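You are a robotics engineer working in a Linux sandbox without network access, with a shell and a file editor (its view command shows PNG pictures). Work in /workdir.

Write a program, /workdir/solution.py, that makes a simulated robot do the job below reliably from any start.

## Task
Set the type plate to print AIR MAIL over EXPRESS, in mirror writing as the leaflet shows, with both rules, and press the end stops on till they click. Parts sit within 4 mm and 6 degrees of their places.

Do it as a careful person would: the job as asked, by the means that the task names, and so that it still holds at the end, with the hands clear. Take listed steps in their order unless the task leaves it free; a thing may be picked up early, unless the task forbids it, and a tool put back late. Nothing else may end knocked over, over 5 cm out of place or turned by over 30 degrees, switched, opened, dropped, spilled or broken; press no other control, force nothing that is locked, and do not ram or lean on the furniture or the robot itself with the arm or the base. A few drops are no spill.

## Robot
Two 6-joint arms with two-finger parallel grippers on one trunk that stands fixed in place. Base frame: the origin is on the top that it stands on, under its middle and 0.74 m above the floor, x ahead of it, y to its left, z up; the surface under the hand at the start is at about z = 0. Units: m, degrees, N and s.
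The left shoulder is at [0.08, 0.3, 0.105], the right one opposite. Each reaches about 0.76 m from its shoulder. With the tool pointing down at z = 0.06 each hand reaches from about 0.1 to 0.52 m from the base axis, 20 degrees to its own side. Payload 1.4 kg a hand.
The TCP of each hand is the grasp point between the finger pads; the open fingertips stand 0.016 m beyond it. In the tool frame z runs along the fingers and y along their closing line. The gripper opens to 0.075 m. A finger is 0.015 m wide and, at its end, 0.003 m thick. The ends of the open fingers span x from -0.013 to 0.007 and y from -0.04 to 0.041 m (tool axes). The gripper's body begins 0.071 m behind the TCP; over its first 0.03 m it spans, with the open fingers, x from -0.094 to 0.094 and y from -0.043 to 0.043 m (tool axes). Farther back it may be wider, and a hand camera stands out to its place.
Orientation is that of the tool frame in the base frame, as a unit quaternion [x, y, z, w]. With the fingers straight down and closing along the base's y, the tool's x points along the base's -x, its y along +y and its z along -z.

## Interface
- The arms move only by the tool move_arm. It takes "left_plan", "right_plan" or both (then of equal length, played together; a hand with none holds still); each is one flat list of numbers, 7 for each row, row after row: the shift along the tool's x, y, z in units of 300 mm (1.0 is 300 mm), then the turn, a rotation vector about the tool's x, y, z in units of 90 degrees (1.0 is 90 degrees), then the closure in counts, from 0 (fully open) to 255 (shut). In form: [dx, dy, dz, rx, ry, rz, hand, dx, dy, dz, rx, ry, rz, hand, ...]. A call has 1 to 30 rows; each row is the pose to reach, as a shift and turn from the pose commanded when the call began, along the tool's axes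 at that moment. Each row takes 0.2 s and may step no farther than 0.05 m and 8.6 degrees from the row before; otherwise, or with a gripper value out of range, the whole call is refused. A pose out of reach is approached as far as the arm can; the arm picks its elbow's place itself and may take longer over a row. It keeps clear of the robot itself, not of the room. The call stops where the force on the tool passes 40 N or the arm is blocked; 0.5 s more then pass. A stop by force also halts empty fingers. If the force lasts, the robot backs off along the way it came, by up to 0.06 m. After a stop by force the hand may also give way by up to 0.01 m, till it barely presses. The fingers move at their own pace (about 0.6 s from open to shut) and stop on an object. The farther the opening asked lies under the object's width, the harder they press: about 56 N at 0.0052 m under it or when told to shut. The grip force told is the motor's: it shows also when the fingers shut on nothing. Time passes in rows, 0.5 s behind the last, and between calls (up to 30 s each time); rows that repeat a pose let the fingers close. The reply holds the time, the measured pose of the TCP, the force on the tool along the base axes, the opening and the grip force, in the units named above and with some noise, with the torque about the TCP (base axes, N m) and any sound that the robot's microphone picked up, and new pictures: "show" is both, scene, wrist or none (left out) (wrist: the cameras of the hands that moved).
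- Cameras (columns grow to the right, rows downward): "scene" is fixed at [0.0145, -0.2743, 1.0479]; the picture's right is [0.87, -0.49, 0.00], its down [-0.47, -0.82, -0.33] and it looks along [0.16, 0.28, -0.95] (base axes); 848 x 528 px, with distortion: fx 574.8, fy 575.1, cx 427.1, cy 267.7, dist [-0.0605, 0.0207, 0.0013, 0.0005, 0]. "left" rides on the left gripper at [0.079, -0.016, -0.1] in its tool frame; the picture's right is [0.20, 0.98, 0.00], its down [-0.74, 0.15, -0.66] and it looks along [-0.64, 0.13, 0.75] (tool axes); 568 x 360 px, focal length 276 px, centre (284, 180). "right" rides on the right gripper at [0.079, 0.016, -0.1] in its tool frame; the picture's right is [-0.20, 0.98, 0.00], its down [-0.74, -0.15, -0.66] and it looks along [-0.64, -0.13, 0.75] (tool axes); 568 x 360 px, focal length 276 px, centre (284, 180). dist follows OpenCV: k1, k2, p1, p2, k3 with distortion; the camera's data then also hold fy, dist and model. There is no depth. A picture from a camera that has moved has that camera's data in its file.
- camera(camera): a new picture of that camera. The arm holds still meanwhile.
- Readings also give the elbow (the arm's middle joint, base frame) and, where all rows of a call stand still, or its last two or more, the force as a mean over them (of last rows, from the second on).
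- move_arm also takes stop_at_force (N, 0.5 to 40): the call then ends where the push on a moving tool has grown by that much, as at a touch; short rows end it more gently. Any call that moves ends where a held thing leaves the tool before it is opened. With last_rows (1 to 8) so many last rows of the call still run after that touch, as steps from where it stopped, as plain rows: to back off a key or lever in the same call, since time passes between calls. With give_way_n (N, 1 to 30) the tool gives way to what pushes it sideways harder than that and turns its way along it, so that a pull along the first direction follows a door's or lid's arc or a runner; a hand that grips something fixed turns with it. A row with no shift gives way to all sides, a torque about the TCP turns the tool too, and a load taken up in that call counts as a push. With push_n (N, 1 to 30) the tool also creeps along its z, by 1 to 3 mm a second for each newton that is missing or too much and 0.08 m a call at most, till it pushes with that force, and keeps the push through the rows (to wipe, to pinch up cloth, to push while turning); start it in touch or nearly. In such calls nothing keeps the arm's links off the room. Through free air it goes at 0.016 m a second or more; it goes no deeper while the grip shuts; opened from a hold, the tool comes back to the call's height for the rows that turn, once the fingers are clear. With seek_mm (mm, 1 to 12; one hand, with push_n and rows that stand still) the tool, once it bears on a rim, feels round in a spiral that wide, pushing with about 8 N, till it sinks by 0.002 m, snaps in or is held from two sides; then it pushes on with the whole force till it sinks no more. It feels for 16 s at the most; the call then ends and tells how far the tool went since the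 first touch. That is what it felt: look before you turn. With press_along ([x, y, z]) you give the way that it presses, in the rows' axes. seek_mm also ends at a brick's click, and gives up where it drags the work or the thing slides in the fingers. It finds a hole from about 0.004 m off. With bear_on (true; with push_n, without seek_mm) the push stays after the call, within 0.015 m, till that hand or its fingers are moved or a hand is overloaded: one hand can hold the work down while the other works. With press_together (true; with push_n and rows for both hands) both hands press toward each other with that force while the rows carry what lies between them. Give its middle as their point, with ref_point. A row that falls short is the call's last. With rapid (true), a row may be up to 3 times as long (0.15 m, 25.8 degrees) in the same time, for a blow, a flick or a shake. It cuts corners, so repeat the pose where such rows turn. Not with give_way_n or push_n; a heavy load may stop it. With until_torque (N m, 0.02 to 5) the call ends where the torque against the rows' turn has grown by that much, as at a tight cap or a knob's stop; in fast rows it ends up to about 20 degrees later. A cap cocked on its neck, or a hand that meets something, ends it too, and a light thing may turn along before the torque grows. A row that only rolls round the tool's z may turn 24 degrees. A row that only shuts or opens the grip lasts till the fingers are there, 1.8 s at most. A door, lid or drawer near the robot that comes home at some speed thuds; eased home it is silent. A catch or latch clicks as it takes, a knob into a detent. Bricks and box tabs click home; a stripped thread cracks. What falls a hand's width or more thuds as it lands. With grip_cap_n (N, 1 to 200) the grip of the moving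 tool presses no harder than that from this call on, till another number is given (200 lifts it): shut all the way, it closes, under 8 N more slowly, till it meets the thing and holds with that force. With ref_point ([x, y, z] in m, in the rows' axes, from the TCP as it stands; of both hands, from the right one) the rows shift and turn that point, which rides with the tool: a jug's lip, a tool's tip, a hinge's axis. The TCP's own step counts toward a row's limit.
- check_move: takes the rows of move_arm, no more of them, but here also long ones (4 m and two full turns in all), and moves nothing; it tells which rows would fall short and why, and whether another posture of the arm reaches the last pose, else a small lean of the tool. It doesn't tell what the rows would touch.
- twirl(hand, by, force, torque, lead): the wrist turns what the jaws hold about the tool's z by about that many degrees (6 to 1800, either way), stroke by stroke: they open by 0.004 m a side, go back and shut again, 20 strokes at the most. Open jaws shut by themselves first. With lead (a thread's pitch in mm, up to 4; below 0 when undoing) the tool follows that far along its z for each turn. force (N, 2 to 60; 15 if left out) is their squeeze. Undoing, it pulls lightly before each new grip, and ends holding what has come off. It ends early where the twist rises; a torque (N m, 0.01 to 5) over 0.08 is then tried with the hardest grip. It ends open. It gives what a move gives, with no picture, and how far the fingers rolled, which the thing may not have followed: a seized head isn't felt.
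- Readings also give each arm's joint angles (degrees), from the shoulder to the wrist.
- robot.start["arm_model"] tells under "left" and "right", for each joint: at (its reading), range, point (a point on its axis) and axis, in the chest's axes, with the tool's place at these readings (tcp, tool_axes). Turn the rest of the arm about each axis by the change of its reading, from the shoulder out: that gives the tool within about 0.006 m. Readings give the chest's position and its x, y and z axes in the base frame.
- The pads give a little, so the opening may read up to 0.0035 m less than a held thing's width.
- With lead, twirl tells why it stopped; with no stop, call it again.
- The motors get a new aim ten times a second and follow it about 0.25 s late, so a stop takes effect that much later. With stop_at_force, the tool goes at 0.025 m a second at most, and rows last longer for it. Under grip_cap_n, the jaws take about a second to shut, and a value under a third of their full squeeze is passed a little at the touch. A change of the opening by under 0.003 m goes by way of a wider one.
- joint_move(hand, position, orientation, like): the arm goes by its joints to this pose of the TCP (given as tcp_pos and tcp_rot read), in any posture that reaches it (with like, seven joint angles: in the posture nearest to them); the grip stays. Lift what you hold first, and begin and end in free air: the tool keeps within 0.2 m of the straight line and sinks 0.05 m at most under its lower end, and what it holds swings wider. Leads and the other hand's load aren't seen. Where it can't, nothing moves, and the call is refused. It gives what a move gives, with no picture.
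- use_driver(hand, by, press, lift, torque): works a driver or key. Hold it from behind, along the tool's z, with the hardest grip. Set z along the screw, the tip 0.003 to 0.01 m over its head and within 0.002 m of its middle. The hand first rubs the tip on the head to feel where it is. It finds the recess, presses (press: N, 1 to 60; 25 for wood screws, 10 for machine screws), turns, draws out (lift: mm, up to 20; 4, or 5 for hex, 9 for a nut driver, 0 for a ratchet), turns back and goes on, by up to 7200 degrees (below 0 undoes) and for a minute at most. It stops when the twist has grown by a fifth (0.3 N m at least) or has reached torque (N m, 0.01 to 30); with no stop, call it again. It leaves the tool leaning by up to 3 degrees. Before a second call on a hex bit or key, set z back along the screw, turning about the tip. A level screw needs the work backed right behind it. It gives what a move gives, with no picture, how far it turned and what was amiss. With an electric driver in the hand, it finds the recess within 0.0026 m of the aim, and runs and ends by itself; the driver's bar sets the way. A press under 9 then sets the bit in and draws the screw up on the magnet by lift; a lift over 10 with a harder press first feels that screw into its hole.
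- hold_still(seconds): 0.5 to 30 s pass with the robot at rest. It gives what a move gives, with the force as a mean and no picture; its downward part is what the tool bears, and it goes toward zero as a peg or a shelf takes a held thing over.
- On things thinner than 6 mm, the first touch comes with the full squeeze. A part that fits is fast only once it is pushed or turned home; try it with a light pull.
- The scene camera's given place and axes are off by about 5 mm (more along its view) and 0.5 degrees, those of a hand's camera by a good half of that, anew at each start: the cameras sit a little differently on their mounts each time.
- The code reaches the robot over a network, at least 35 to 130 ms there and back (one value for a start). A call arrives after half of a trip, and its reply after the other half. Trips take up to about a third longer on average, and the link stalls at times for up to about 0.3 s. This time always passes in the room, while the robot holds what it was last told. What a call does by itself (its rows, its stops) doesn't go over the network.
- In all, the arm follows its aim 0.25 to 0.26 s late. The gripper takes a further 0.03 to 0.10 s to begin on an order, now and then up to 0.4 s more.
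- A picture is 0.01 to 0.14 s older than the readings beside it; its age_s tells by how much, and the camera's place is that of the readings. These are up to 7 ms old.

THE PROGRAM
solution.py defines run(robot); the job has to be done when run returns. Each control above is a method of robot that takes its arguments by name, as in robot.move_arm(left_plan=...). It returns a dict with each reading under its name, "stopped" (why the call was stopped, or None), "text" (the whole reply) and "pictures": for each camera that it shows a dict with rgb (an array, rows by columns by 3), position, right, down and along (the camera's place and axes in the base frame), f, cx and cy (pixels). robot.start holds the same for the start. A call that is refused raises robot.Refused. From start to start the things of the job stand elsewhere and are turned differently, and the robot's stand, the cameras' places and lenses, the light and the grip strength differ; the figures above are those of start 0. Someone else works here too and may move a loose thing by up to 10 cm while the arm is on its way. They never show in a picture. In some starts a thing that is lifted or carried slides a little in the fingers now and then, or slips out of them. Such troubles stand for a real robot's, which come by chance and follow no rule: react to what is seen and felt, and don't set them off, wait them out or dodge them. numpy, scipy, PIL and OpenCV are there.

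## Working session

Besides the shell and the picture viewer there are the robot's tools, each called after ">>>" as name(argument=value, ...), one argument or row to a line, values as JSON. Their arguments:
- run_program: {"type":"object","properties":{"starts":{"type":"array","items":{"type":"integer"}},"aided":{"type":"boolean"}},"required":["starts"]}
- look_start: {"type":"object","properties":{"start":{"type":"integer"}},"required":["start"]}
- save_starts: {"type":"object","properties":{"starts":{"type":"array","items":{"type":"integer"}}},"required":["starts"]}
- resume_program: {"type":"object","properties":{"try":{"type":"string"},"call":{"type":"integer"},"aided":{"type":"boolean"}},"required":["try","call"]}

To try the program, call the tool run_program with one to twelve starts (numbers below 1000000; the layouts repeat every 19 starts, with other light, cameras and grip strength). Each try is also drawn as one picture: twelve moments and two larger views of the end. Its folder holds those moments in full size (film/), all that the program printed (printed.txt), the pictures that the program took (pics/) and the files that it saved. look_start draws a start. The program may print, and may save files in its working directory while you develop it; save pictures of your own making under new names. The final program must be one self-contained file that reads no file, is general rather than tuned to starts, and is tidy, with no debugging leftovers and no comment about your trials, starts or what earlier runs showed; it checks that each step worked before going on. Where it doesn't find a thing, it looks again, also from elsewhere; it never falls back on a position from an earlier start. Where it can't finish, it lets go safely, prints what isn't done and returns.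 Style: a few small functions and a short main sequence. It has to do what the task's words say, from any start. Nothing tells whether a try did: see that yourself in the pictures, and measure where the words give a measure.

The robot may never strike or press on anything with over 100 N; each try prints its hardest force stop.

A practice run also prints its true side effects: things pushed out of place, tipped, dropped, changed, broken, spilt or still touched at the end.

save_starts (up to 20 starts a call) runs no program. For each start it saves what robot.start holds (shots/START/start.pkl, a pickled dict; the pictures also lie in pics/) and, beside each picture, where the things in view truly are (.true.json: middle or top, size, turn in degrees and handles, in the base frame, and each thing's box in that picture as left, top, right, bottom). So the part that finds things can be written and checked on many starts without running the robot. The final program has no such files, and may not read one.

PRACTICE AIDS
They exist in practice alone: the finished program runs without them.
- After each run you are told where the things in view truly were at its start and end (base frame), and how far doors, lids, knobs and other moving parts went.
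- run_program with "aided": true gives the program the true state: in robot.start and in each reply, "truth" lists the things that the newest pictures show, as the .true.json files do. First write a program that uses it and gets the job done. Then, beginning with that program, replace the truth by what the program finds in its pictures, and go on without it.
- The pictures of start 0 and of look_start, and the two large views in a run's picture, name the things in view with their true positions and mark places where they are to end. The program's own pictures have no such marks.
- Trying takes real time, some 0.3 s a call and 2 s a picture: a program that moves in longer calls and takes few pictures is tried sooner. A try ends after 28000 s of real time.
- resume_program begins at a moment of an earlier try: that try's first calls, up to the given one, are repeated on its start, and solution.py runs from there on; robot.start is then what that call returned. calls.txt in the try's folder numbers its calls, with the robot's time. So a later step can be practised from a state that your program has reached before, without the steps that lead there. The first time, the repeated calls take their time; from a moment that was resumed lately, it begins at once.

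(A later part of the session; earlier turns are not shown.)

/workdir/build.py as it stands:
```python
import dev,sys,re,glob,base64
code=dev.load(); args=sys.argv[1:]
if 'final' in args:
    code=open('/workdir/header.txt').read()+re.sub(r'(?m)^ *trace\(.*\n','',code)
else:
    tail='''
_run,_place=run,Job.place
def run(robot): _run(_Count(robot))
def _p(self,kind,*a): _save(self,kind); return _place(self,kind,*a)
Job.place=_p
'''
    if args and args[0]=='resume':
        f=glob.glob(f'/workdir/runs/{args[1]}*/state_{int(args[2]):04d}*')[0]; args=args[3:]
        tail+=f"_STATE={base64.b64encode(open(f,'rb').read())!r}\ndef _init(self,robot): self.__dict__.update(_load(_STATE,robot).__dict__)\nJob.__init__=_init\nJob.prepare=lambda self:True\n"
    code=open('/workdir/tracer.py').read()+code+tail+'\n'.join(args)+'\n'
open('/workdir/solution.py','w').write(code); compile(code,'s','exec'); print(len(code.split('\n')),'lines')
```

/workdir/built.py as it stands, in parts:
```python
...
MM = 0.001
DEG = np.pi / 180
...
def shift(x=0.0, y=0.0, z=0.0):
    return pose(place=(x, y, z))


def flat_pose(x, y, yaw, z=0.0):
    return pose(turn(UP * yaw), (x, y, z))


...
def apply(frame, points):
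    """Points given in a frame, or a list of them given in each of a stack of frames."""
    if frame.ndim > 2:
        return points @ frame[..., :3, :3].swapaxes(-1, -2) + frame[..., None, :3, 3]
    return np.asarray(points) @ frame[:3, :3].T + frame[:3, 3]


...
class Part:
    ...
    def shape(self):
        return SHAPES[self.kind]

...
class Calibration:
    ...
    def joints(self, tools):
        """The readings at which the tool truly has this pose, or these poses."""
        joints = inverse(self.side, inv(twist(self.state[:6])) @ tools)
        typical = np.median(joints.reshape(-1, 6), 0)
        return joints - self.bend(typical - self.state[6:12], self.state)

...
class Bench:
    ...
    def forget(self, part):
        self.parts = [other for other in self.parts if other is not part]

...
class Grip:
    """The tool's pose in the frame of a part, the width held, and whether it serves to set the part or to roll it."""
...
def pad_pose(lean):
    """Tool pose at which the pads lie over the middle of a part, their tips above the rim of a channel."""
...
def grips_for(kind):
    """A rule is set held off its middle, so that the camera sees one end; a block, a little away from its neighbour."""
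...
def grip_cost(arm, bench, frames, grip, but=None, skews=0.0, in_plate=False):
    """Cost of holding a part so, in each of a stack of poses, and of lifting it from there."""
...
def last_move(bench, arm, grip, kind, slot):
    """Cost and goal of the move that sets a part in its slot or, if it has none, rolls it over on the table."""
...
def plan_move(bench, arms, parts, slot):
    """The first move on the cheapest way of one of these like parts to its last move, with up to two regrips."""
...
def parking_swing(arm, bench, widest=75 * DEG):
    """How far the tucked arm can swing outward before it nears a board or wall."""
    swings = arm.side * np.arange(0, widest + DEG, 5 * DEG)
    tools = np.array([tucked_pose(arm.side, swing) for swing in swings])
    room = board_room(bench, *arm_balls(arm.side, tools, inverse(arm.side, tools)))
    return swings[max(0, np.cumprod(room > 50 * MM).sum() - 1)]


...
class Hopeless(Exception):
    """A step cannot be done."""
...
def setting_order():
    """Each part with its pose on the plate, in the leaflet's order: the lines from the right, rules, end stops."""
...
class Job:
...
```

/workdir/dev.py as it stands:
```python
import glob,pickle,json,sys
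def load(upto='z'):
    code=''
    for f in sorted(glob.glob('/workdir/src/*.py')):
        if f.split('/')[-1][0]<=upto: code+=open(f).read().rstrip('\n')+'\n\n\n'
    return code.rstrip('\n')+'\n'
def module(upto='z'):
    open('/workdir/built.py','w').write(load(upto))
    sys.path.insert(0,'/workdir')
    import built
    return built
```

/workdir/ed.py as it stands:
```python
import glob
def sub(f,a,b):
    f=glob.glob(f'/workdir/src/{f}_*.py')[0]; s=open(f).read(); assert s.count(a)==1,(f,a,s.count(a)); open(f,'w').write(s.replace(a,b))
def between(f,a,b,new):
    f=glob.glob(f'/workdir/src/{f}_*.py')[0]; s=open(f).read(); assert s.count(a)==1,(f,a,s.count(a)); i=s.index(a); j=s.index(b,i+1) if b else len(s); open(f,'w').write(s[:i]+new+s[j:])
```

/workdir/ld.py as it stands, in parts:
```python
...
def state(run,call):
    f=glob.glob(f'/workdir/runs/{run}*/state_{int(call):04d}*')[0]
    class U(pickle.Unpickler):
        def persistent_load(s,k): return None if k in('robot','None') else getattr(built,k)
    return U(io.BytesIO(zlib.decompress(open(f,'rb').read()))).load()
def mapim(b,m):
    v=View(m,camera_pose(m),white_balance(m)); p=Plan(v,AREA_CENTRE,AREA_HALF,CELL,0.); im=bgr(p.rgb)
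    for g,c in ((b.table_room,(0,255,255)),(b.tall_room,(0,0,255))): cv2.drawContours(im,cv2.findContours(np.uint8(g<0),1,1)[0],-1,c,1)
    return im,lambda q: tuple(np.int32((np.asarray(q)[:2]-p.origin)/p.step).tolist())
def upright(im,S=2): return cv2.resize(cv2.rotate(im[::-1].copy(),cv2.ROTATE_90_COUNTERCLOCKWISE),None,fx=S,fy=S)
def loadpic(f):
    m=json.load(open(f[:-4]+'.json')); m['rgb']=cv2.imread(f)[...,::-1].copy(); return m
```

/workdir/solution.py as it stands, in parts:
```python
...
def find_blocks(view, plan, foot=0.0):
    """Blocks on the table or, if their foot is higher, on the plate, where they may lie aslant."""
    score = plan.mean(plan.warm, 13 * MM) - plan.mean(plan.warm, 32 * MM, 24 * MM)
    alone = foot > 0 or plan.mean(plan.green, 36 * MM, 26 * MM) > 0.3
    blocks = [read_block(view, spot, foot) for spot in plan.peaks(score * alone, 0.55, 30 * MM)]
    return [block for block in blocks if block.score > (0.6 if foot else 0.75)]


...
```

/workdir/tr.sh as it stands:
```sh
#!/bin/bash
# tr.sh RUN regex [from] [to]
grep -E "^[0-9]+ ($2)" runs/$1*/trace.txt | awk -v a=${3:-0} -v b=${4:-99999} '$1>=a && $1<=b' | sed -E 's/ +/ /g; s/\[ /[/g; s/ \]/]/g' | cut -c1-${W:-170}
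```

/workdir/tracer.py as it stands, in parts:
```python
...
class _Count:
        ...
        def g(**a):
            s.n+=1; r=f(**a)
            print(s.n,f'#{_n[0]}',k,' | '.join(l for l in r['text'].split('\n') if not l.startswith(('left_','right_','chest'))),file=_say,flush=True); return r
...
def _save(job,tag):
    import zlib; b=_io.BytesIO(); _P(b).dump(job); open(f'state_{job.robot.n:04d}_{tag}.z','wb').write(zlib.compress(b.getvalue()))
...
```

```bash
cd /workdir && python3 - <<'E'
from ed import *
sub('e',"(0.6 if foot else 0.75)","(0.4 if foot else 0.75)")
E
python3 build.py final && grep -n "trace" solution.py; awk 'length>130' solution.py | wc -l; python3 -m pyflakes solution.py 2>&1 | head; cat src/c_view.py; cat tracer.py
```

```text
1836 lines
3
python3.13: No module named pyflakes
# ---------------------------------------------------------------- pictures and edge fitting

BRIGHT = np.array([1, 1, 1]) / 3
WARM = np.array([1, -0.5, -0.5])
RED = np.array([1, -1.6, 0.6])
NOT_GREEN = np.array([1, -2.0, 1])
TABLE_COLOUR = np.array([90.0, 117, 97])


def camera_pose(picture):
    axes = np.array([picture["right"], picture["down"], picture["along"]]).T
    return pose(Rotation.from_matrix(axes).as_matrix(), picture["position"])


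def white_balance(picture):
    """Gains that give the green table its usual colour."""
    rgb = cv2.blur(picture["rgb"], (9, 9)).reshape(-1, 3).astype(float)
    other = rgb @ NOT_GREEN
    return TABLE_COLOUR / np.median(rgb[other <= np.percentile(other, 10)], 0)


def is_green(colours):
    return colours @ NOT_GREEN < -0.22 * (colours @ BRIGHT)


def sample(image, pixels):
    """Image values at fractional pixels; zero outside the image."""
    grid = np.clip(pixels, -99, 9999).astype(np.float32).reshape(len(pixels), -1, 2)
    return cv2.remap(image, grid, None, cv2.INTER_LINEAR).reshape(pixels.shape[:-1] + image.shape[2:])


class View:
    """A picture, the pose of its camera and a mask of the pixels that show the scene."""

    def __init__(self, picture, camera, gains=1.0):
        self.rgb = cv2.GaussianBlur((picture["rgb"] * gains).astype(np.float32), (0, 0), 0.6)
        self.camera = camera
        self.focal = np.array([picture["f"], picture.get("fy", picture["f"])])
        self.centre = np.array([picture["cx"], picture["cy"]]) - 0.5
        self.lens = np.array(picture.get("dist", np.zeros(5)), float)
        self.clear = np.ones(self.rgb.shape[:2], np.float32)

    def project(self, points):
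        local = apply(inv(self.camera), points)
        depth = np.maximum(local[..., 2], 0.005)
        x, y = local[..., 0] / depth, local[..., 1] / depth
        if self.lens.any():
            k1, k2, p1, p2, k3 = self.lens
            square = np.minimum(x * x + y * y, 2.0)
            gain = 1 + square * (k1 + square * (k2 + square * k3))
            x, y = (x * gain + 2 * p1 * x * y + p2 * (square + 2 * x * x),
                    y * gain + 2 * p2 * x * y + p1 * (square + 2 * y * y))
        return np.stack([x, y], -1) * self.focal + self.centre

    def pixel_size(self, point):
        return np.linalg.norm(point - self.camera[:3, 3]) / self.focal[0]

    def outline(self, points):
        """Mask of the convex hull of these points."""
        hull = cv2.convexHull(np.round(np.clip(self.project(points), -3000, 3000) * 8).astype(np.int32))
        return cv2.fillConvexPoly(np.zeros(self.clear.shape, np.uint8), hull, 1, shift=3)

    def silhouettes(self):
        """The same view with all but the table in plain grey."""
        other = copy.copy(self)
        other.rgb = cv2.GaussianBlur(np.float32(np.where(is_green(self.rgb)[..., None], TABLE_COLOUR, 100)), (0, 0), 1)
        return other

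    def without(self, bodies, margin=2):
        """The same view with these convex bodies masked out."""
        hidden = np.zeros(self.clear.shape, np.uint8)
        for body in bodies:
            hidden |= self.outline(body)
        other = copy.copy(self)
        other.clear = self.clear * (1 - cv2.dilate(hidden, np.ones((2 * margin + 1,) * 2, np.uint8)))
        return other


def edge(start, end, outward, contrast, step=4 * MM):
    """Rows of [middle, half span, outward, contrast]; the colour contrast falls toward outward."""
    start, end = np.asarray(start, float), np.asarray(end, float)
    count = max(1, round(np.linalg.norm(end - start) / step))
    middles = start + (np.arange(count)[:, None] + 0.5) / count * (end - start)
    rest = np.concatenate([(end - start) / count * 0.4, outward, contrast])
    return np.hstack([middles, np.tile(rest, (count, 1))])


def find_edges(view, frame, edges, reach):
    """For each visible edge piece: its row, the image normal, the pixel found and whether one was found."""
    points = apply(frame, edges[:, :3])
    middle = view.project(points)
    span = view.project(points + edges[:, 3:6] @ frame[:3, :3].T) - middle
    outward = view.project(points + edges[:, 6:9] @ frame[:3, :3].T * MM) - middle
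    normal = unit(span[:, ::-1] * [1, -1])
    normal *= np.sign((normal * outward).sum(1))[:, None]
    offsets = np.arange(-reach - 1, reach + 1.01, 0.5)
    grid = (middle[:, None, None] + offsets[:, None, None] * normal[:, None, None]
            + np.linspace(-1, 1, 5)[:, None] * span[:, None, None])
    clear = sample(view.clear, grid).min(2) > 0.99
    colours = sample(view.rgb, grid).mean(2)
    profile = (colours * edges[:, None, 9:12]).sum(2) / (colours.mean((1, 2))[:, None] + 15)
    fall = (profile[:, :-2] - profile[:, 2:]) * (clear[:, :-2] & clear[:, 2:])
    offsets = offsets[1:-1]
    best = np.argmax((fall * np.exp(-0.5 * (offsets / reach) ** 2))[:, 1:-1], 1) + 1
    before, peak, after = (fall[np.arange(len(edges)), best + k] for k in (-1, 0, 1))
    offset = offsets[best] + 0.25 * np.clip((after - before) / (2 * peak - before - after + 1e-9), -2, 2)
    found = (peak > 0.045) & (peak >= 0.9 * np.maximum(before, after)) & (before != 0) & (after != 0)
    seen = clear[:, np.abs(np.arange(clear.shape[1]) - clear.shape[1] // 2) <= 3].all(1)
    return edges[seen], normal[seen], (middle + offset[:, None] * normal)[seen], found[seen]


@dataclass
class Fit:
    """A fitted pose, the edge pieces that agree with it, their share, and their share along x or y if that is less."""
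    frame: np.ndarray
    information: np.ndarray
    hits: int
    share: float
    least_share: float

    def spread(self):
        """Standard deviations of the pose that the picture alone supports."""
        return np.sqrt(np.diag(np.linalg.inv(self.information + np.eye(6))))


def fit_edges(view, model, guess, leeway, reaches=(6, 4, 2.5, 2), start=None):
    """Move a model from its guessed pose till its edges lie on those in the picture.

    The leeway holds it back: six standard deviations in the model's frame, or their covariance.
    """
    frame = guess if start is None else start
    prior = np.linalg.inv(leeway if np.ndim(leeway) == 2 else np.diag(np.square(leeway)))
    for reach in reaches:
        edges, normal, target, found = find_edges(view, frame, model(apply(inv(frame), view.camera[:3, 3])), reach)
        if found.sum() < 6:
            return Fit(frame, np.zeros((6, 6)), 0, 0.0, 0.0)
        points, normal, target = edges[found, :3], normal[found], target[found]
        for _ in range(3):
            world = apply(frame, points)
            pixels = view.project(world)
            miss = ((pixels - target) * normal).sum(1)
            moved = view.project(world + 1e-5 * frame[:3, :3].T[:, None])
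            slope = ((moved - pixels) * normal).sum(2).T / 1e-5
            jacobian = np.hstack([slope, np.cross(points, slope)])
            weight = 1 / (1 + (miss / (0.25 * reach)) ** 2) / max(0.6, 0.25 * reach) ** 2
            information = jacobian.T @ (jacobian * weight[:, None])
            pull = jacobian.T @ (weight * miss) + prior @ untwist(inv(guess) @ frame)
            frame = frame @ twist(-np.linalg.solve(information + prior, pull))
    found[found] = np.abs(miss) < 0.9
    crosswise = np.abs(edges[:, 4]) > np.abs(edges[:, 3])
    shares = [found[group].mean() for group in (crosswise, ~crosswise) if group.sum() > 7]
    return Fit(frame, information, int(found.sum()), found.mean(), min(shares + [found.mean()]))
import os as _os; _os.environ['OMP_NUM_THREADS']='1'
import pickle as _pk, time as _tm, numpy as _np
_np.set_printoptions(precision=1,suppress=True,linewidth=200)
_U=_np.r_[[1000]*3,[57.296]*3]; _log=open('log.pkl','wb'); _txt=open('trace.txt','w'); _n=[0]
def _f(x):
    if isinstance(x,_np.ndarray) and x.shape==(6,): return str(x*_U)
    if isinstance(x,_np.ndarray) and x.shape==(4,4): return f'({x[0,3]:.3f},{x[1,3]:.3f},{_np.degrees(yaw_of(x)):.0f})'
    if isinstance(x,float): return f'{x:.2f}'
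    c=type(x).__name__
    if c=='Setter': return x.name[0].upper()+f" t={x.reply['time_s']:.1f}"
    if c=='Part': return x.kind+_f(x.frame)
    if c=='Bench': return f"plate {_f(x.plate)} "+' '.join(_f(p) for p in sorted(x.parts,key=lambda p:p.kind))
    if c=='Move': return f"{x.part.kind} cost {x.cost:.2f} {x.arm.name} {_f(x.frame)} lean {_np.degrees(_np.arccos(-x.grip.tool[2,2]))*_np.sign(x.grip.tool[2,0]*-1+1e-9):.0f} w {x.grip.width*1000:.0f} mid {_np.abs(x.grip.middle).max()*1000:.0f} skew {x.skew*57.3:.0f} {x.use} spot {None if x.use=='set' else _f(x.goal)}"
    return str(x)
def trace(tag,*a):
    print(_n[0],tag,*[_f(x) for x in a],file=_txt,flush=True)
    e=dict(tag=tag,n=_n[0]); _n[0]+=1
    if a and type(a[0]).__name__=='Setter':
        s=a[0]; e.update(h=s.name,pic={k:v for k,v in s.picture.items() if k!='rgb'} if s.picture else None,tool=s.tool,mount=s.mount,gains=s.gains,plate=s.bench.plate,opening=s.read('opening'),set=[(p.kind,p.frame) for p in s.bench.placed],joints=s.joints,cal=s.calibration.state)
        if s.held: e.update(H=s.hold,kind=s.held.kind,grasp=s.grasp)
        for x in a:
            if type(x).__name__=='Part': e.update(frame=x.frame,kind=x.kind)
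    if a and type(a[0]).__name__=='Bench': e.update(tall=_np.int16(a[0].tall_room*1000),free=_np.int16(a[0].free_room*1000),plate=a[0].plate,parts=[(p.kind,p.frame) for p in a[0].parts])
    _pk.dump(e,_log); _log.flush()
import io as _io; _say=open('texts.txt','w')
class _Count:
    def __init__(s,r): s._r=r; s.start=r.start; s.Refused=r.Refused; s.n=0
    def __getattr__(s,k):
        f=getattr(s._r,k)
        def g(**a):
            s.n+=1; r=f(**a)
            print(s.n,f'#{_n[0]}',k,' | '.join(l for l in r['text'].split('\n') if not l.startswith(('left_','right_','chest'))),file=_say,flush=True); return r
        return g
class _P(_pk.Pickler):
    def persistent_id(s,o):
        if isinstance(o,_Count): return 'robot'
        if isinstance(o,type) and o.__module__==__name__: return o.__name__
        if isinstance(o,_np.ndarray) and o.dtype==_np.uint8 and o.ndim==3: return 'None'
def _save(job,tag):
    import zlib; b=_io.BytesIO(); _P(b).dump(job); open(f'state_{job.robot.n:04d}_{tag}.z','wb').write(zlib.compress(b.getvalue()))
def _load(text,robot):
    import zlib,base64
    class U(_pk.Unpickler):
        def persistent_load(s,k): return robot if k=='robot' else None if k=='None' else globals()[k]
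    job=U(_io.BytesIO(zlib.decompress(base64.b64decode(text)))).load()
    for a in job.arms: a.picture=None
    job.bench.__dict__.setdefault('dropped',False)
    for i,p in enumerate(sorted(job.bench.parts,key=lambda p:getattr(p,'since',0))): p.since=i-1000
    return job
```

>>> run_program(
  starts=[130,120],
)

```text
start 130: the program ran to its end; ended at 211 s after 117 calls; force stops 0; side effects: none; picture: runs/043_start130/film.png
truly, at the start (base frame, m): type plate middle [0.49, 0.032, 0.011], turned 91.0 degrees; letter a type block middle [0.206, 0.236, 0.012], turned -17.0 degrees; letter i type block middle [0.455, 0.239, 0.012], turned 77.0 degrees; letter r type block middle [0.153, 0.02, 0.012], turned 70.0 degrees; blank type block middle [0.811, -0.113, 0.01], turned 24.0 degrees; letter m type block middle [0.31, -0.005, 0.012], turned 78.0 degrees; letter a type block middle [0.078, 0.15, 0.012], turned 82.0 degrees; letter i type block middle [0.255, -0.174, 0.012], turned 149.0 degrees; letter l type block middle [0.201, 0.09, 0.012], turned 147.0 degrees; letter e type block middle [0.368, 0.077, 0.012], turned 161.0 degrees; letter x type block middle [0.476, 0.184, 0.012], turned -173.0 degrees; letter p type block middle [0.655, 0.223, 0.012], turned -165.0 degrees; letter r type block middle [0.132, 0.172, 0.012], turned -152.0 degrees; letter e type block middle [0.269, 0.043, 0.012], turned 105.0 degrees; letter s type block middle [0.705, 0.012, 0.012], turned -3.0 degrees; letter s type block middle [0.592, -0.215, 0.012], turned -141.0 degrees
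truly, at the end (base frame, m): type plate middle [0.49, 0.032, 0.011], turned 91.0 degrees; letter a type block middle [0.462, 0.114, 0.021], turned 91.0 degrees; letter i type block middle [0.455, 0.239, 0.012], turned 77.0 degrees; letter r type block middle [0.463, 0.074, 0.021], turned 91.0 degrees; blank type block middle [0.811, -0.113, 0.01], turned 24.0 degrees; letter m type block middle [0.31, -0.005, 0.012], turned 78.0 degrees; letter a type block middle [0.078, 0.15, 0.012], turned 82.0 degrees; letter i type block middle [0.463, 0.094, 0.021], turned 91.0 degrees; letter l type block middle [0.201, 0.09, 0.012], turned 147.0 degrees; letter e type block middle [0.368, 0.077, 0.012], turned 161.0 degrees; letter x type block middle [0.476, 0.184, 0.012], turned -173.0 degrees; letter p type block middle [0.655, 0.223, 0.012], turned -165.0 degrees; letter r type block middle [0.132, 0.172, 0.012], turned -152.0 degrees; letter e type block middle [0.269, 0.043, 0.012], turned 105.0 degrees; letter s type block middle [0.705, 0.012, 0.012], turned -3.0 degrees; letter s type block middle [0.592, -0.215, 0.012], turned -141.0 degrees
Setback: the part is out of reach.
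Setback: the part is out of reach.
Setback: the part is out of reach.
Setback: the part is out of reach.
Setback: the part is out of reach.
Setback: the part is out of reach.
Setback: the part is out of reach.
Setback: the part is out of reach.
Setback: the part is out of reach.
Setback: the part is out of reach.
Setback: the part is out of reach.
Setback: the part is out of reach.
Setback: the part is out of reach.
Setback: the part is out of reach.
Setback: the part is out of reach.
Setback: the part is out of reach.
Setback: the part is out of reach.
Setback: the part is out of reach.
Setback: the part is out of reach.
Setback: the part is out of reach.
Setback: the part is out of reach.
Setback: the part is out of reach.
Setback: the part is out of reach.
Setback: the part is out of reach.
Not set: blank, M, A, I, L, E, X, P, R, E, S, S, rule, rule, stop, stop

start 120: the program ran to its end; ended at 798 s after 476 calls; force stops 0; side effects: none; picture: runs/043_start120/film.png
truly, at the start (base frame, m): type plate middle [0.396, -0.24, 0.011], turned -45.0 degrees; letter a type block middle [0.478, -0.063, 0.012], turned 138.0 degrees; letter i type block middle [0.591, -0.373, 0.012], turned 164.0 degrees; letter r type block middle [0.19, -0.143, 0.012], turned -120.0 degrees; blank type block middle [0.587, -0.564, 0.01], turned -107.0 degrees; letter m type block middle [0.522, -0.198, 0.012], turned 116.0 degrees; letter a type block middle [0.339, -0.077, 0.012], turned -58.0 degrees; letter i type block middle [0.398, -0.069, 0.012], turned 157.0 degrees; letter l type block middle [0.141, -0.125, 0.012], turned -64.0 degrees; letter e type block middle [0.597, -0.206, 0.012], turned -38.0 degrees; letter x type block middle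 [0.281, 0.068, 0.012], turned -65.0 degrees; letter p type block middle [0.278, -0.46, 0.012], turned 23.0 degrees; letter r type block middle [0.339, -0.388, 0.012], turned 27.0 degrees; letter e type block middle [0.206, -0.252, 0.012], turned -8.0 degrees; letter s type block middle [0.484, -0.398, 0.012], turned 72.0 degrees; letter s type block middle [0.534, -0.491, 0.012], turned -105.0 degrees
truly, at the end (base frame, m): type plate middle [0.396, -0.24, 0.011], turned -45.0 degrees; letter a type block middle [0.402, -0.209, 0.021], turned -45.0 degrees; letter i type block middle [0.388, -0.195, 0.021], turned 135.0 degrees; letter r type block middle [0.387, -0.267, 0.021], turned -45.0 degrees; blank type block middle [0.43, -0.238, 0.019], turned 135.0 degrees; letter m type block middle [0.416, -0.224, 0.021], turned -45.0 degrees; letter a type block middle [0.473, -0.28, 0.021], turned -45.0 degrees; letter i type block middle [0.458, -0.266, 0.021], turned 135.0 degrees; letter l type block middle [0.374, -0.181, 0.021], turned -45.0 degrees; letter e type block middle [0.373, -0.253, 0.021], turned -45.0 degrees; letter x type block middle [0.415, -0.296, 0.021], turned 135.0 degrees; letter p type block middle [0.401, -0.281, 0.021], turned -45.0 degrees; letter r type block middle [0.445, -0.252, 0.021], turned -45.0 degrees; letter e type block middle [0.429, -0.31, 0.021], turned -45.0 degrees; letter s type block middle [0.358, -0.239, 0.021], turned -45.0 degrees; letter s type block middle [0.344, -0.225, 0.021], turned 135.0 degrees
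The plate is set.
```

>>> look_start(
  start=16,
)

```text
time_s: 0.0
left_tcp_pos: [0.3969, 0.2973, 0.1098]
left_tcp_rot: [-0.002, 1.0, -0.001, -0.012]
left_wrist_force: [-1.1, -0.8, 0.1]
left_torque: [-0.01, -0.02, 0.01]
left_opening: 0.0749
left_grip_force: 0.0
left_joint angles: [0.4, 25.7, 0.0, 76.7, 79.0, 89.9, 0.5]
left_elbow: [0.1941, 0.2989, 0.3429]
right_tcp_pos: [0.3982, -0.2974, 0.1174]
right_tcp_rot: [0.002, 1.0, 0.001, -0.017]
right_wrist_force: [0.2, 0.5, -0.7]
right_torque: [-0.05, -0.02, 0.0]
right_opening: 0.0749
right_grip_force: 0.0
right_joint angles: [0.3, 26.6, 0.0, 73.8, 81.5, 89.8, 0.6]
right_elbow: [0.198, -0.299, 0.341]
chest position: [0.0, -0.0001, 0.1049]
chest axes: [[1.0, 0.0, 0.0], [0.0, 1.0, 0.0], [0.0, 0.0, 1.0]]
pictures: runs/044_start16/pics/000_scene.png, runs/044_start16/pics/000_right.png, runs/044_start16/pics/000_left.png
```

```bash
cd /workdir && cp -r src src_bak4 && ls runs/043_start130 runs/043_start130/film
```

```text
runs/043_start130:
calls.txt
film
film.png
pics
printed.txt
solution.py

runs/043_start130/film:
00_0s.png
01_12s.png
02_55s.png
03_80s.png
04_115s.png
05_144s.png
06_169s.png
07_178s.png
08_190s.png
09_199s.png
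10_209s.png
11_211s.png
```

View /workdir/runs/044_start16/pics/000_scene.png

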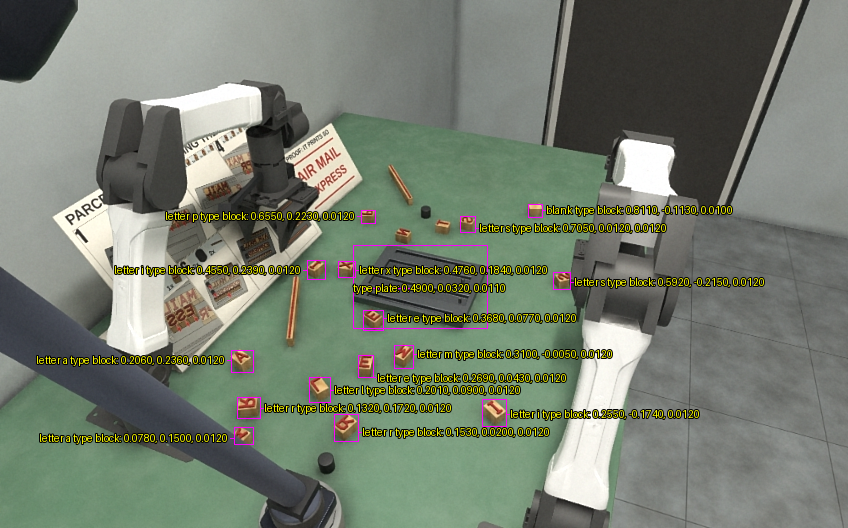

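View /workdir/runs/043_start130/film.png

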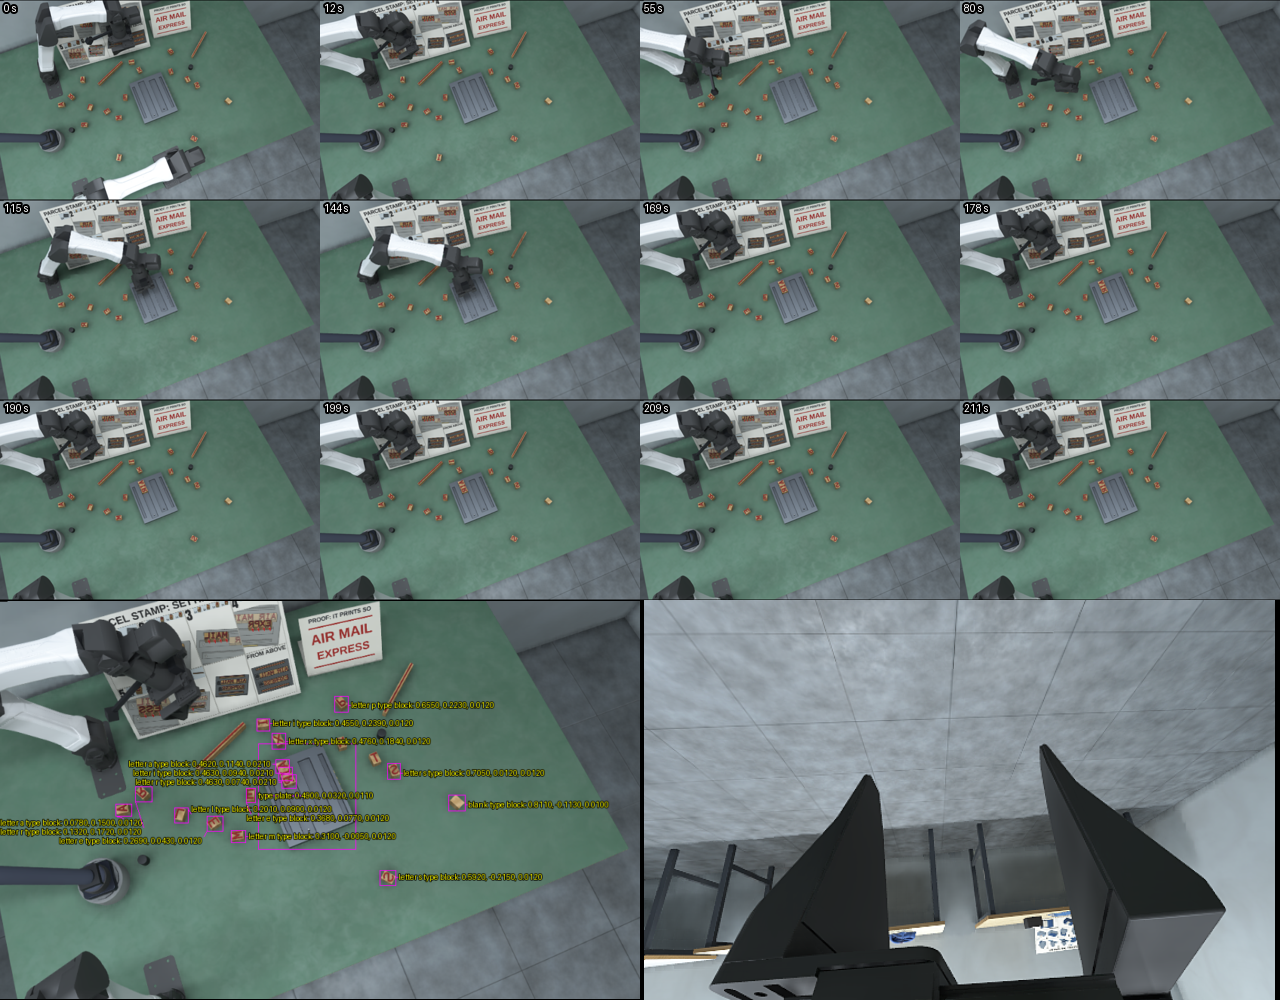

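```bash
cd /workdir && cat ld.py && python3 build.py "$(cat <<'E'
_pl=Job.place
def _q(self,kind,*a):
    if kind=='blank': _save(self,kind); raise Hopeless('dev')
    return _pl(self,kind,*a)
Job.place=_q
E
)"
```

```text
from show import *
import io,zlib
def state(run,call):
    f=glob.glob(f'/workdir/runs/{run}*/state_{int(call):04d}*')[0]
    class U(pickle.Unpickler):
        def persistent_load(s,k): return None if k in('robot','None') else getattr(built,k)
    return U(io.BytesIO(zlib.decompress(open(f,'rb').read()))).load()
def mapim(b,m):
    v=View(m,camera_pose(m),white_balance(m)); p=Plan(v,AREA_CENTRE,AREA_HALF,CELL,0.); im=bgr(p.rgb)
    for g,c in ((b.table_room,(0,255,255)),(b.tall_room,(0,0,255))): cv2.drawContours(im,cv2.findContours(np.uint8(g<0),1,1)[0],-1,c,1)
    return im,lambda q: tuple(np.int32((np.asarray(q)[:2]-p.origin)/p.step).tolist())
def upright(im,S=2): return cv2.resize(cv2.rotate(im[::-1].copy(),cv2.ROTATE_90_COUNTERCLOCKWISE),None,fx=S,fy=S)
def loadpic(f):
    m=json.load(open(f[:-4]+'.json')); m['rgb']=cv2.imread(f)[...,::-1].copy(); return m
1905 lines
```

>>> run_program(
  starts=[16],
)

```text
start 16: the program ran to its end; ended at 174 s after 103 calls; force stops 0; side effects: none; picture: runs/045_start16/film.png
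truly, at the start (base frame, m): type plate middle [0.49, 0.032, 0.011], turned 91.0 degrees; letter a type block middle [0.206, 0.236, 0.012], turned -17.0 degrees; letter i type block middle [0.455, 0.239, 0.012], turned 77.0 degrees; letter r type block middle [0.153, 0.02, 0.012], turned 70.0 degrees; blank type block middle [0.811, -0.113, 0.01], turned 24.0 degrees; letter m type block middle [0.31, -0.005, 0.012], turned 78.0 degrees; letter a type block middle [0.078, 0.15, 0.012], turned 82.0 degrees; letter i type block middle [0.255, -0.174, 0.012], turned 149.0 degrees; letter l type block middle [0.201, 0.09, 0.012], turned 147.0 degrees; letter e type block middle [0.368, 0.077, 0.012], turned 161.0 degrees; letter x type block middle [0.476, 0.184, 0.012], turned -173.0 degrees; letter p type block middle [0.655, 0.223, 0.012], turned -165.0 degrees; letter r type block middle [0.132, 0.172, 0.012], turned -152.0 degrees; letter e type block middle [0.269, 0.043, 0.012], turned 105.0 degrees; letter s type block middle [0.705, 0.012, 0.012], turned -3.0 degrees; letter s type block middle [0.592, -0.215, 0.012], turned -141.0 degrees
truly, at the end (base frame, m): type plate middle [0.49, 0.032, 0.011], turned 91.0 degrees; letter a type block middle [0.462, 0.114, 0.021], turned 91.0 degrees; letter i type block middle [0.455, 0.239, 0.012], turned 77.0 degrees; letter r type block middle [0.463, 0.074, 0.021], turned 91.0 degrees; blank type block middle [0.811, -0.113, 0.01], turned 24.0 degrees; letter m type block middle [0.31, -0.005, 0.012], turned 78.0 degrees; letter a type block middle [0.078, 0.15, 0.012], turned 82.0 degrees; letter i type block middle [0.463, 0.094, 0.021], turned 91.0 degrees; letter l type block middle [0.201, 0.09,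 0.012], turned 147.0 degrees; letter e type block middle [0.368, 0.077, 0.012], turned 161.0 degrees; letter x type block middle [0.476, 0.184, 0.012], turned -173.0 degrees; letter p type block middle [0.655, 0.223, 0.012], turned -165.0 degrees; letter r type block middle [0.132, 0.172, 0.012], turned -152.0 degrees; letter e type block middle [0.269, 0.043, 0.012], turned 105.0 degrees; letter s type block middle [0.705, 0.012, 0.012], turned -3.0 degrees; letter s type block middle [0.592, -0.215, 0.012], turned -141.0 degrees
Giving up: dev.
Not set: blank, M, A, I, L, E, X, P, R, E, S, S, rule, rule, stop, stop
```

```bash
cd /workdir && ls runs/045_start16/*.z; W=700 ./tr.sh 045 "survey|move"; cat > t62.py <<'E'
from ld import *
import time
f=sorted(glob.glob('runs/045_start16/state*blank*'))[0]
job=state('045',f.split('state_')[1][:4]); b=job.bench
S=sorted(glob.glob('runs/045_start16/pics/*scene.png'),key=lambda p:int(p.split('/')[-1].split('_')[0]))
im,px=mapim(b,loadpic(S[-1]))
for p in b.parts: cv2.polylines(im,[np.array([px(q) for q in apply(p.frame,p.shape.outline)])],True,(255,0,255))
cv2.imwrite('v/m.png',upright(im,3))
for kind,slot in setting_order()[3:]:
    parts=[p for p in b.parts if p.kind==kind]
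    t=time.time(); m=plan_move(b,job.arms,parts,slot)
    ways=[(a,g) for a in job.arms for g in grips_for(kind)]
    e=[last_move(b,a,g,kind,slot)[0] for a,g in ways]
    print(kind,m.part.place,round(m.cost,2),m.arm.name,m.use,'ending',round(min(e),2),ways[int(np.argmin(e))][0].name)
    b.forget(m.part); m.part.frame=slot; b.placed.append(m.part)
print([parking_swing(a,b)/DEG for a in job.arms])
E
python3 t62.py
```

```text
runs/045_start16/state_0018_A.z
runs/045_start16/state_0043_A.z
runs/045_start16/state_0061_I.z
runs/045_start16/state_0080_R.z
runs/045_start16/state_0099_blank.z
0 survey plate (0.492,0.029,92) A(0.075,0.145,-10) A(0.199,0.232,-15) E(0.263,0.038,105) E(0.362,0.072,160) I(0.251,-0.179,150) I(0.447,0.234,80) L(0.195,0.086,145) M(0.304,-0.010,80) M(0.606,0.116,-5) P(0.644,0.217,-160) R(0.148,0.016,70) R(0.126,0.168,-150) S(0.585,-0.221,40) S(0.695,0.006,175) T(0.665,0.051,0) X(0.468,0.178,5) blank(0.800,-0.118,20) rule(0.331,0.213,26) rule(0.785,0.201,41) stop(0.088,0.014,0) stop(0.700,0.104,0)
1 survey plate (0.492,0.029,92) A(0.075,0.145,-10) A(0.199,0.232,-15) E(0.263,0.038,105) E(0.362,0.072,160) I(0.251,-0.179,150) I(0.447,0.234,80) L(0.195,0.086,145) M(0.304,-0.010,80) M(0.606,0.117,175) P(0.644,0.217,-160) R(0.148,0.015,70) R(0.126,0.168,-150) S(0.585,-0.221,40) S(0.695,0.006,175) T(0.665,0.051,0) X(0.468,0.178,5) blank(0.800,-0.118,20) rule(0.330,0.214,27) rule(0.785,0.201,40) stop(0.088,0.014,0) stop(0.700,0.104,0)
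2 survey plate (0.492,0.029,92) A(0.075,0.145,-10) A(0.199,0.232,-15) E(0.263,0.038,105) E(0.362,0.072,160) I(0.251,-0.179,150) I(0.447,0.234,80) L(0.196,0.086,145) M(0.304,-0.010,80) M(0.606,0.116,175) P(0.644,0.217,-160) R(0.148,0.015,70) R(0.126,0.168,-150) S(0.585,-0.221,40) S(0.695,0.006,175) T(0.665,0.051,0) X(0.468,0.179,5) blank(0.800,-0.118,20) rule(0.331,0.214,27) rule(0.786,0.200,42) stop(0.088,0.014,0) stop(0.700,0.104,0)
15 move A cost 0.25 left (0.075,0.145,-10) lean 15 w 28 mid 3 skew 0 set spot None
16 move A cost 1.15 left (0.075,0.145,-10) lean 15 w 28 mid 3 skew 0 None spot (0.300,0.135,-120)
17 move A cost 1.23 left (0.075,0.145,-10) lean 0 w 28 mid 3 skew 0 None spot (0.390,0.180,-150)
18 move A cost 1.23 left (0.075,0.145,-10) lean 0 w 28 mid 3 skew 0 None spot (0.210,-0.045,30)
19 move A cost 1.27 left (0.075,0.145,-10) lean 25 w 28 mid 3 skew 0 None spot (0.300,0.135,-120)
20 move A cost 1.28 left (0.199,0.232,-15) lean 15 w 20 mid 0 skew 0 None spot (0.390,0.180,-120)
28 move A cost 0.06 left (0.389,0.180,-120) lean 15 w 28 mid 3 skew 0 set spot None
55 move I cost 0.11 left (0.251,-0.179,150) lean 25 w 28 mid 3 skew 0 set spot None
85 move R cost 0.11 left (0.148,0.015,70) lean 25 w 28 mid 3 skew 0 set spot None
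118 survey plate (0.492,0.030,92) A(0.075,0.145,-10) E(0.263,0.038,105) E(0.362,0.072,160) I(0.447,0.234,80) L(0.196,0.086,145) M(0.304,-0.010,80) M(0.606,0.117,175) P(0.644,0.217,-160) R(0.126,0.168,-150) S(0.585,-0.221,40) S(0.695,0.006,175) T(0.665,0.051,0) X(0.477,0.181,5) blank(0.800,-0.118,20) rule(0.342,0.216,27) rule(0.786,0.200,42) stop(0.092,0.015,0) stop(0.700,0.104,0)
blank [ 0.8  -0.12  0.  ] 1000.11 left set ending 0.06 left
M [ 0.3  -0.01  0.  ] 0.11 left set ending 0.06 left
A [0.07 0.15 0.  ] 1.71 left None ending 0.06 right
I [0.45 0.23 0.  ] 1.19 left None ending 0.06 right
L [0.2  0.09 0.  ] 0.11 right set ending 0.06 right
E [0.26 0.04 0.  ] 0.35 left set ending 0.18 left
X [0.48 0.18 0.  ] 0.35 left set ending 0.18 left
P [0.64 0.22 0.  ] 1.3 left set ending 0.18 left
R [0.13 0.17 0.  ] 1.57 left None ending 0.18 left
E [0.36 0.07 0.  ] 0.36 left set ending 0.19 left
S [ 0.59 -0.22  0.  ] 2.03 right None ending 0.44 left
S [0.69 0.01 0.  ] 35.85 left None ending 0.18 right
rule [0.34 0.22 0.  ] 0.01 left set ending 0.0 left
rule [0.79 0.2  0.  ] 1014.76 left None ending 1000.0 left
stop [0.09 0.02 0.  ] 2.58 right None ending 0.06 right
stop [0.7 0.1 0. ] 1003.62 left None ending 1000.0 left
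[np.float64(0.0), np.float64(-75.0)]
```

View /workdir/v/m.png

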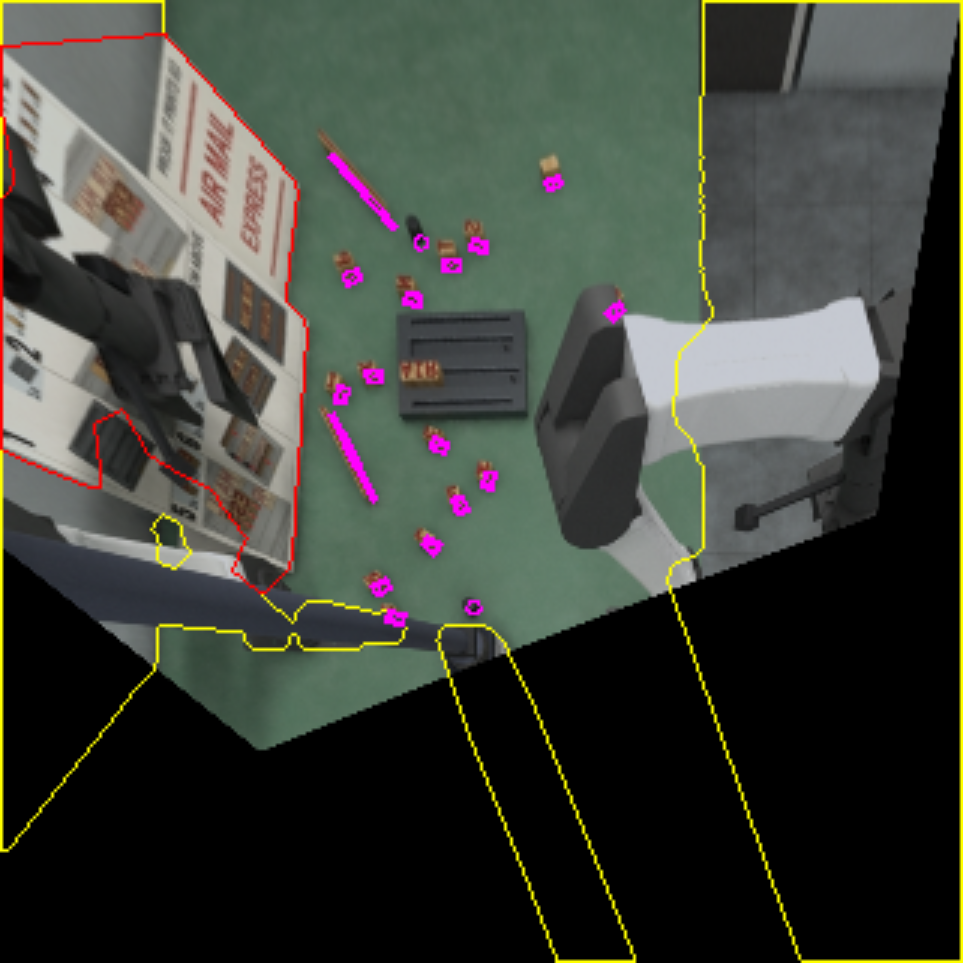

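```bash
cd /workdir && cat > t63.py <<'E'
from ld import *
job=state('045',99); b=job.bench
st=setting_order()
for kind,slot in st[3:15]:
    p=[p for p in b.parts if p.kind==kind][0]; b.forget(p); p.frame=slot; b.placed.append(p)
print('rule')
for off in (-68,-50,-30,0):
  for lean in (15,25,35,45):
    out=[]
    for a in job.arms:
      cs=[]
      for q in (0,2):
        side=flat_pose(0,0,q*np.pi/2); g=Grip(shift(*apply(side,[off*MM,0,0]))@side@pad_pose(lean*DEG),.01)
        cs.append((grip_cost(a,b,b.plate@st[16][1][None],g,in_plate=True)[0],np.round(a.calibration.joints(b.plate@st[16][1]@g.tool)/DEG)))
      out.append(min(cs,key=lambda c:c[0]))
    print(off,lean,[(round(c,2),j.astype(int).tolist()) for c,j in out])
print('stop')
for yaw in (0,15,30,45,-15,-30):
  for lean in (15,25,35,45):
    out=[]
    for a in job.arms:
      cs=[]
      for q in (0,2):
        side=flat_pose(0,0,q*np.pi/2+yaw*DEG); g=Grip(side@pad_pose(lean*DEG),.021)
        cs.append((grip_cost(a,b,b.plate@st[18][1][None],g,in_plate=True)[0],np.round(a.calibration.joints(b.plate@st[18][1]@g.tool)/DEG)))
      out.append(min(cs,key=lambda c:c[0]))
    print(yaw,lean,[(round(c,2),j.astype(int).tolist()) for c,j in out])
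E
python3 t63.py; cat e6.py
```

```text
rule
-68 15 [(np.float64(1000.0), [-33, 74, -77, 102, 11, -130]), (np.float64(1000.0), [28, 71, -76, 86, 15, -59])]
-68 25 [(np.float64(1000.0), [-36, 75, -77, 108, 18, -134]), (np.float64(1000.0), [25, 71, -76, 82, 25, -60])]
-68 35 [(np.float64(1000.0), [-38, 76, -77, 115, 25, -139]), (np.float64(1000.0), [22, 71, -76, 79, 34, -61])]
-68 45 [(np.float64(2.58), [-11, 55, -41, 64, -45, 68]), (np.float64(1000.0), [19, 61, -52, 62, 44, -62])]
-50 15 [(np.float64(1000.0), [-32, 73, -77, 102, 11, -129]), (np.float64(1000.0), [29, 71, -76, 85, 15, -57])]
-50 25 [(np.float64(1000.0), [-34, 74, -77, 108, 18, -133]), (np.float64(1000.0), [26, 71, -76, 81, 24, -59])]
-50 35 [(np.float64(1000.0), [-37, 76, -77, 114, 25, -138]), (np.float64(1000.0), [23, 71, -76, 77, 34, -59])]
-50 45 [(np.float64(0.32), [-13, 56, -43, 62, -45, 65]), (np.float64(1000.0), [21, 63, -56, 63, 44, -59])]
-30 15 [(np.float64(1000.0), [-30, 73, -77, 102, 11, -127]), (np.float64(1000.0), [31, 71, -76, 85, 15, -55])]
-30 25 [(np.float64(1000.0), [-33, 74, -77, 108, 19, -131]), (np.float64(1000.0), [28, 71, -76, 80, 24, -57])]
-30 35 [(np.float64(1000.0), [-35, 76, -77, 114, 26, -136]), (np.float64(1000.0), [25, 71, -76, 76, 34, -57])]
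-30 45 [(np.float64(0.22), [-15, 57, -45, 61, -44, 62]), (np.float64(1000.0), [23, 66, -63, 64, 43, -57])]
0 15 [(np.float64(1000.0), [-28, 72, -77, 102, 11, -124]), (np.float64(1000.0), [33, 72, -76, 84, 15, -53])]
0 25 [(np.float64(1000.0), [-30, 74, -77, 107, 19, -129]), (np.float64(1000.0), [31, 72, -76, 79, 23, -54])]
0 35 [(np.float64(1000.0), [-33, 75, -77, 113, 27, -134]), (np.float64(1000.0), [28, 72, -76, 74, 33, -54])]
0 45 [(np.float64(2.15), [-19, 59, -50, 61, -43, 58]), (np.float64(1000.0), [26, 73, -76, 68, 42, -53])]
stop
0 15 [(np.float64(1000.0), [-36, 73, -77, 104, 10, -133]), (np.float64(1000.0), [29, 70, -76, 87, 15, -57])]
0 25 [(np.float64(1000.0), [-39, 74, -77, 110, 17, -137]), (np.float64(1000.0), [26, 56, -48, 69, 24, -59])]
0 35 [(np.float64(1000.0), [-41, 76, -77, 117, 23, -142]), (np.float64(0.0), [23, 49, -34, 58, 34, -60])]
0 45 [(np.float64(3.04), [-28, 53, -37, 47, -40, 47]), (np.float64(0.0), [20, 46, -24, 49, 44, -60])]
15 15 [(np.float64(1000.0), [-36, 73, -77, 106, 7, -148]), (np.float64(1000.0), [29, 70, -76, 90, 17, -73])]
15 25 [(np.float64(1000.0), [-38, 74, -77, 113, 13, -151]), (np.float64(1000.0), [26, 70, -76, 89, 27, -75])]
15 35 [(np.float64(0.0), [-32, 53, -40, 49, -24, 32]), (np.float64(1000.0), [22, 63, -60, 81, 37, -78])]
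15 45 [(np.float64(2.74), [-29, 45, -21, 29, -31, 30]), (np.float64(1000.0), [19, 61, -53, 77, 47, -81])]
30 15 [(np.float64(1000.0), [-36, 73, -77, 108, 4, -162]), (np.float64(1000.0), [29, 70, -76, 94, 17, -88])]
30 25 [(np.float64(1000.0), [-37, 75, -77, 116, 7, -165]), (np.float64(1000.0), [26, 70, -76, 96, 27, -92])]
30 35 [(np.float64(0.0), [-33, 48, -30, 39, -16, 16]), (np.float64(1000.0), [22, 71, -76, 98, 37, -97])]
30 45 [(np.float64(3.04), [-32, 40, -12, 19, -20, 15]), (np.float64(1000.0), [20, 73, -76, 102, 46, -102])]
45 15 [(np.float64(1000.0), [-36, 73, -77, 109, 0, -177]), (np.float64(1000.0), [29, 70, -76, 98, 16, -104])]
45 25 [(np.float64(1000.0), [-36, 75, -77, 117, 1, -178]), (np.float64(1000.0), [26, 71, -76, 102, 25, -108])]
45 35 [(np.float64(0.0), [-35, 46, -26, 35, -6, 2]), (np.float64(1000.0), [23, 73, -76, 107, 34, -114])]
45 45 [(np.float64(0.0), [-35, 38, -8, 14, -8, 2]), (np.float64(1000.0), [20, 75, -76, 113, 41, -120])]
-15 15 [(np.float64(1000.0), [-36, 72, -77, 100, 12, -118]), (np.float64(1000.0), [29, 65, -68, 80, 13, -42])]
-15 25 [(np.float64(1000.0), [-39, 73, -77, 105, 21, -122]), (np.float64(0.0), [27, 50, -37, 58, 21, -43])]
-15 35 [(np.float64(1000.0), [-42, 75, -77, 110, 29, -127]), (np.float64(0.0), [24, 42, -21, 43, 29, -42])]
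-15 45 [(np.float64(1000.0), [-44, 77, -77, 117, 36, -134]), (np.float64(0.0), [21, 37, -8, 29, 37, -41])]
-30 15 [(np.float64(1000.0), [-36, 72, -77, 97, 13, -102]), (np.float64(1000.0), [29, 61, -60, 73, 10, -27])]
-30 25 [(np.float64(1000.0), [-39, 73, -77, 99, 23, -106]), (np.float64(0.0), [27, 46, -30, 50, 16, -27])]
-30 35 [(np.float64(1000.0), [-42, 74, -77, 103, 32, -111]), (np.float64(0.0), [25, 37, -12, 33, 22, -26])]
-30 45 [(np.float64(1000.0), [-45, 76, -77, 107, 41, -117]), (np.float64(0.0), [23, 32, 2, 16, 28, -25])]
def run(robot):
    job=Job(_Count(robot)); a=job.use(job.arms[0]); a.open_to(.04)
    for lean,roll,r in ((45,0,.53),(55,0,.55),(62,0,.56),(70,0,.58),(70,90,.6),(78,90,.6)):
        T=lambda z: tool_pose((.06+r*np.cos(.45),.3+r*np.sin(.45),z),.45,lean*DEG)@flat_pose(0,0,roll*DEG)
        if roll: a.open_to(0)
        a.move(blend(a.tool,T(.12),.5),T(.12)); a.move(T(.07)); out=[]
        for z in np.arange(.066,-.01,-.004):
            a.send([a.command_for(T(z),a.joints)],rest=1); out.append(f'{z*1000:.0f}:{a.tool[2,3]*1000:.1f}')
            if a.tool[2,3]-z>.009: break
        t=a.tool; print(lean,roll,'true lean %.1f'%(np.arccos(-t[2,2])/DEG),'row',np.round(t[2],3).tolist(),*out[-7:],a.read('wrist_force'),a.read('torque'))
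        a.view(); job.robot.camera(camera='scene')
        a.rise(.06)
```

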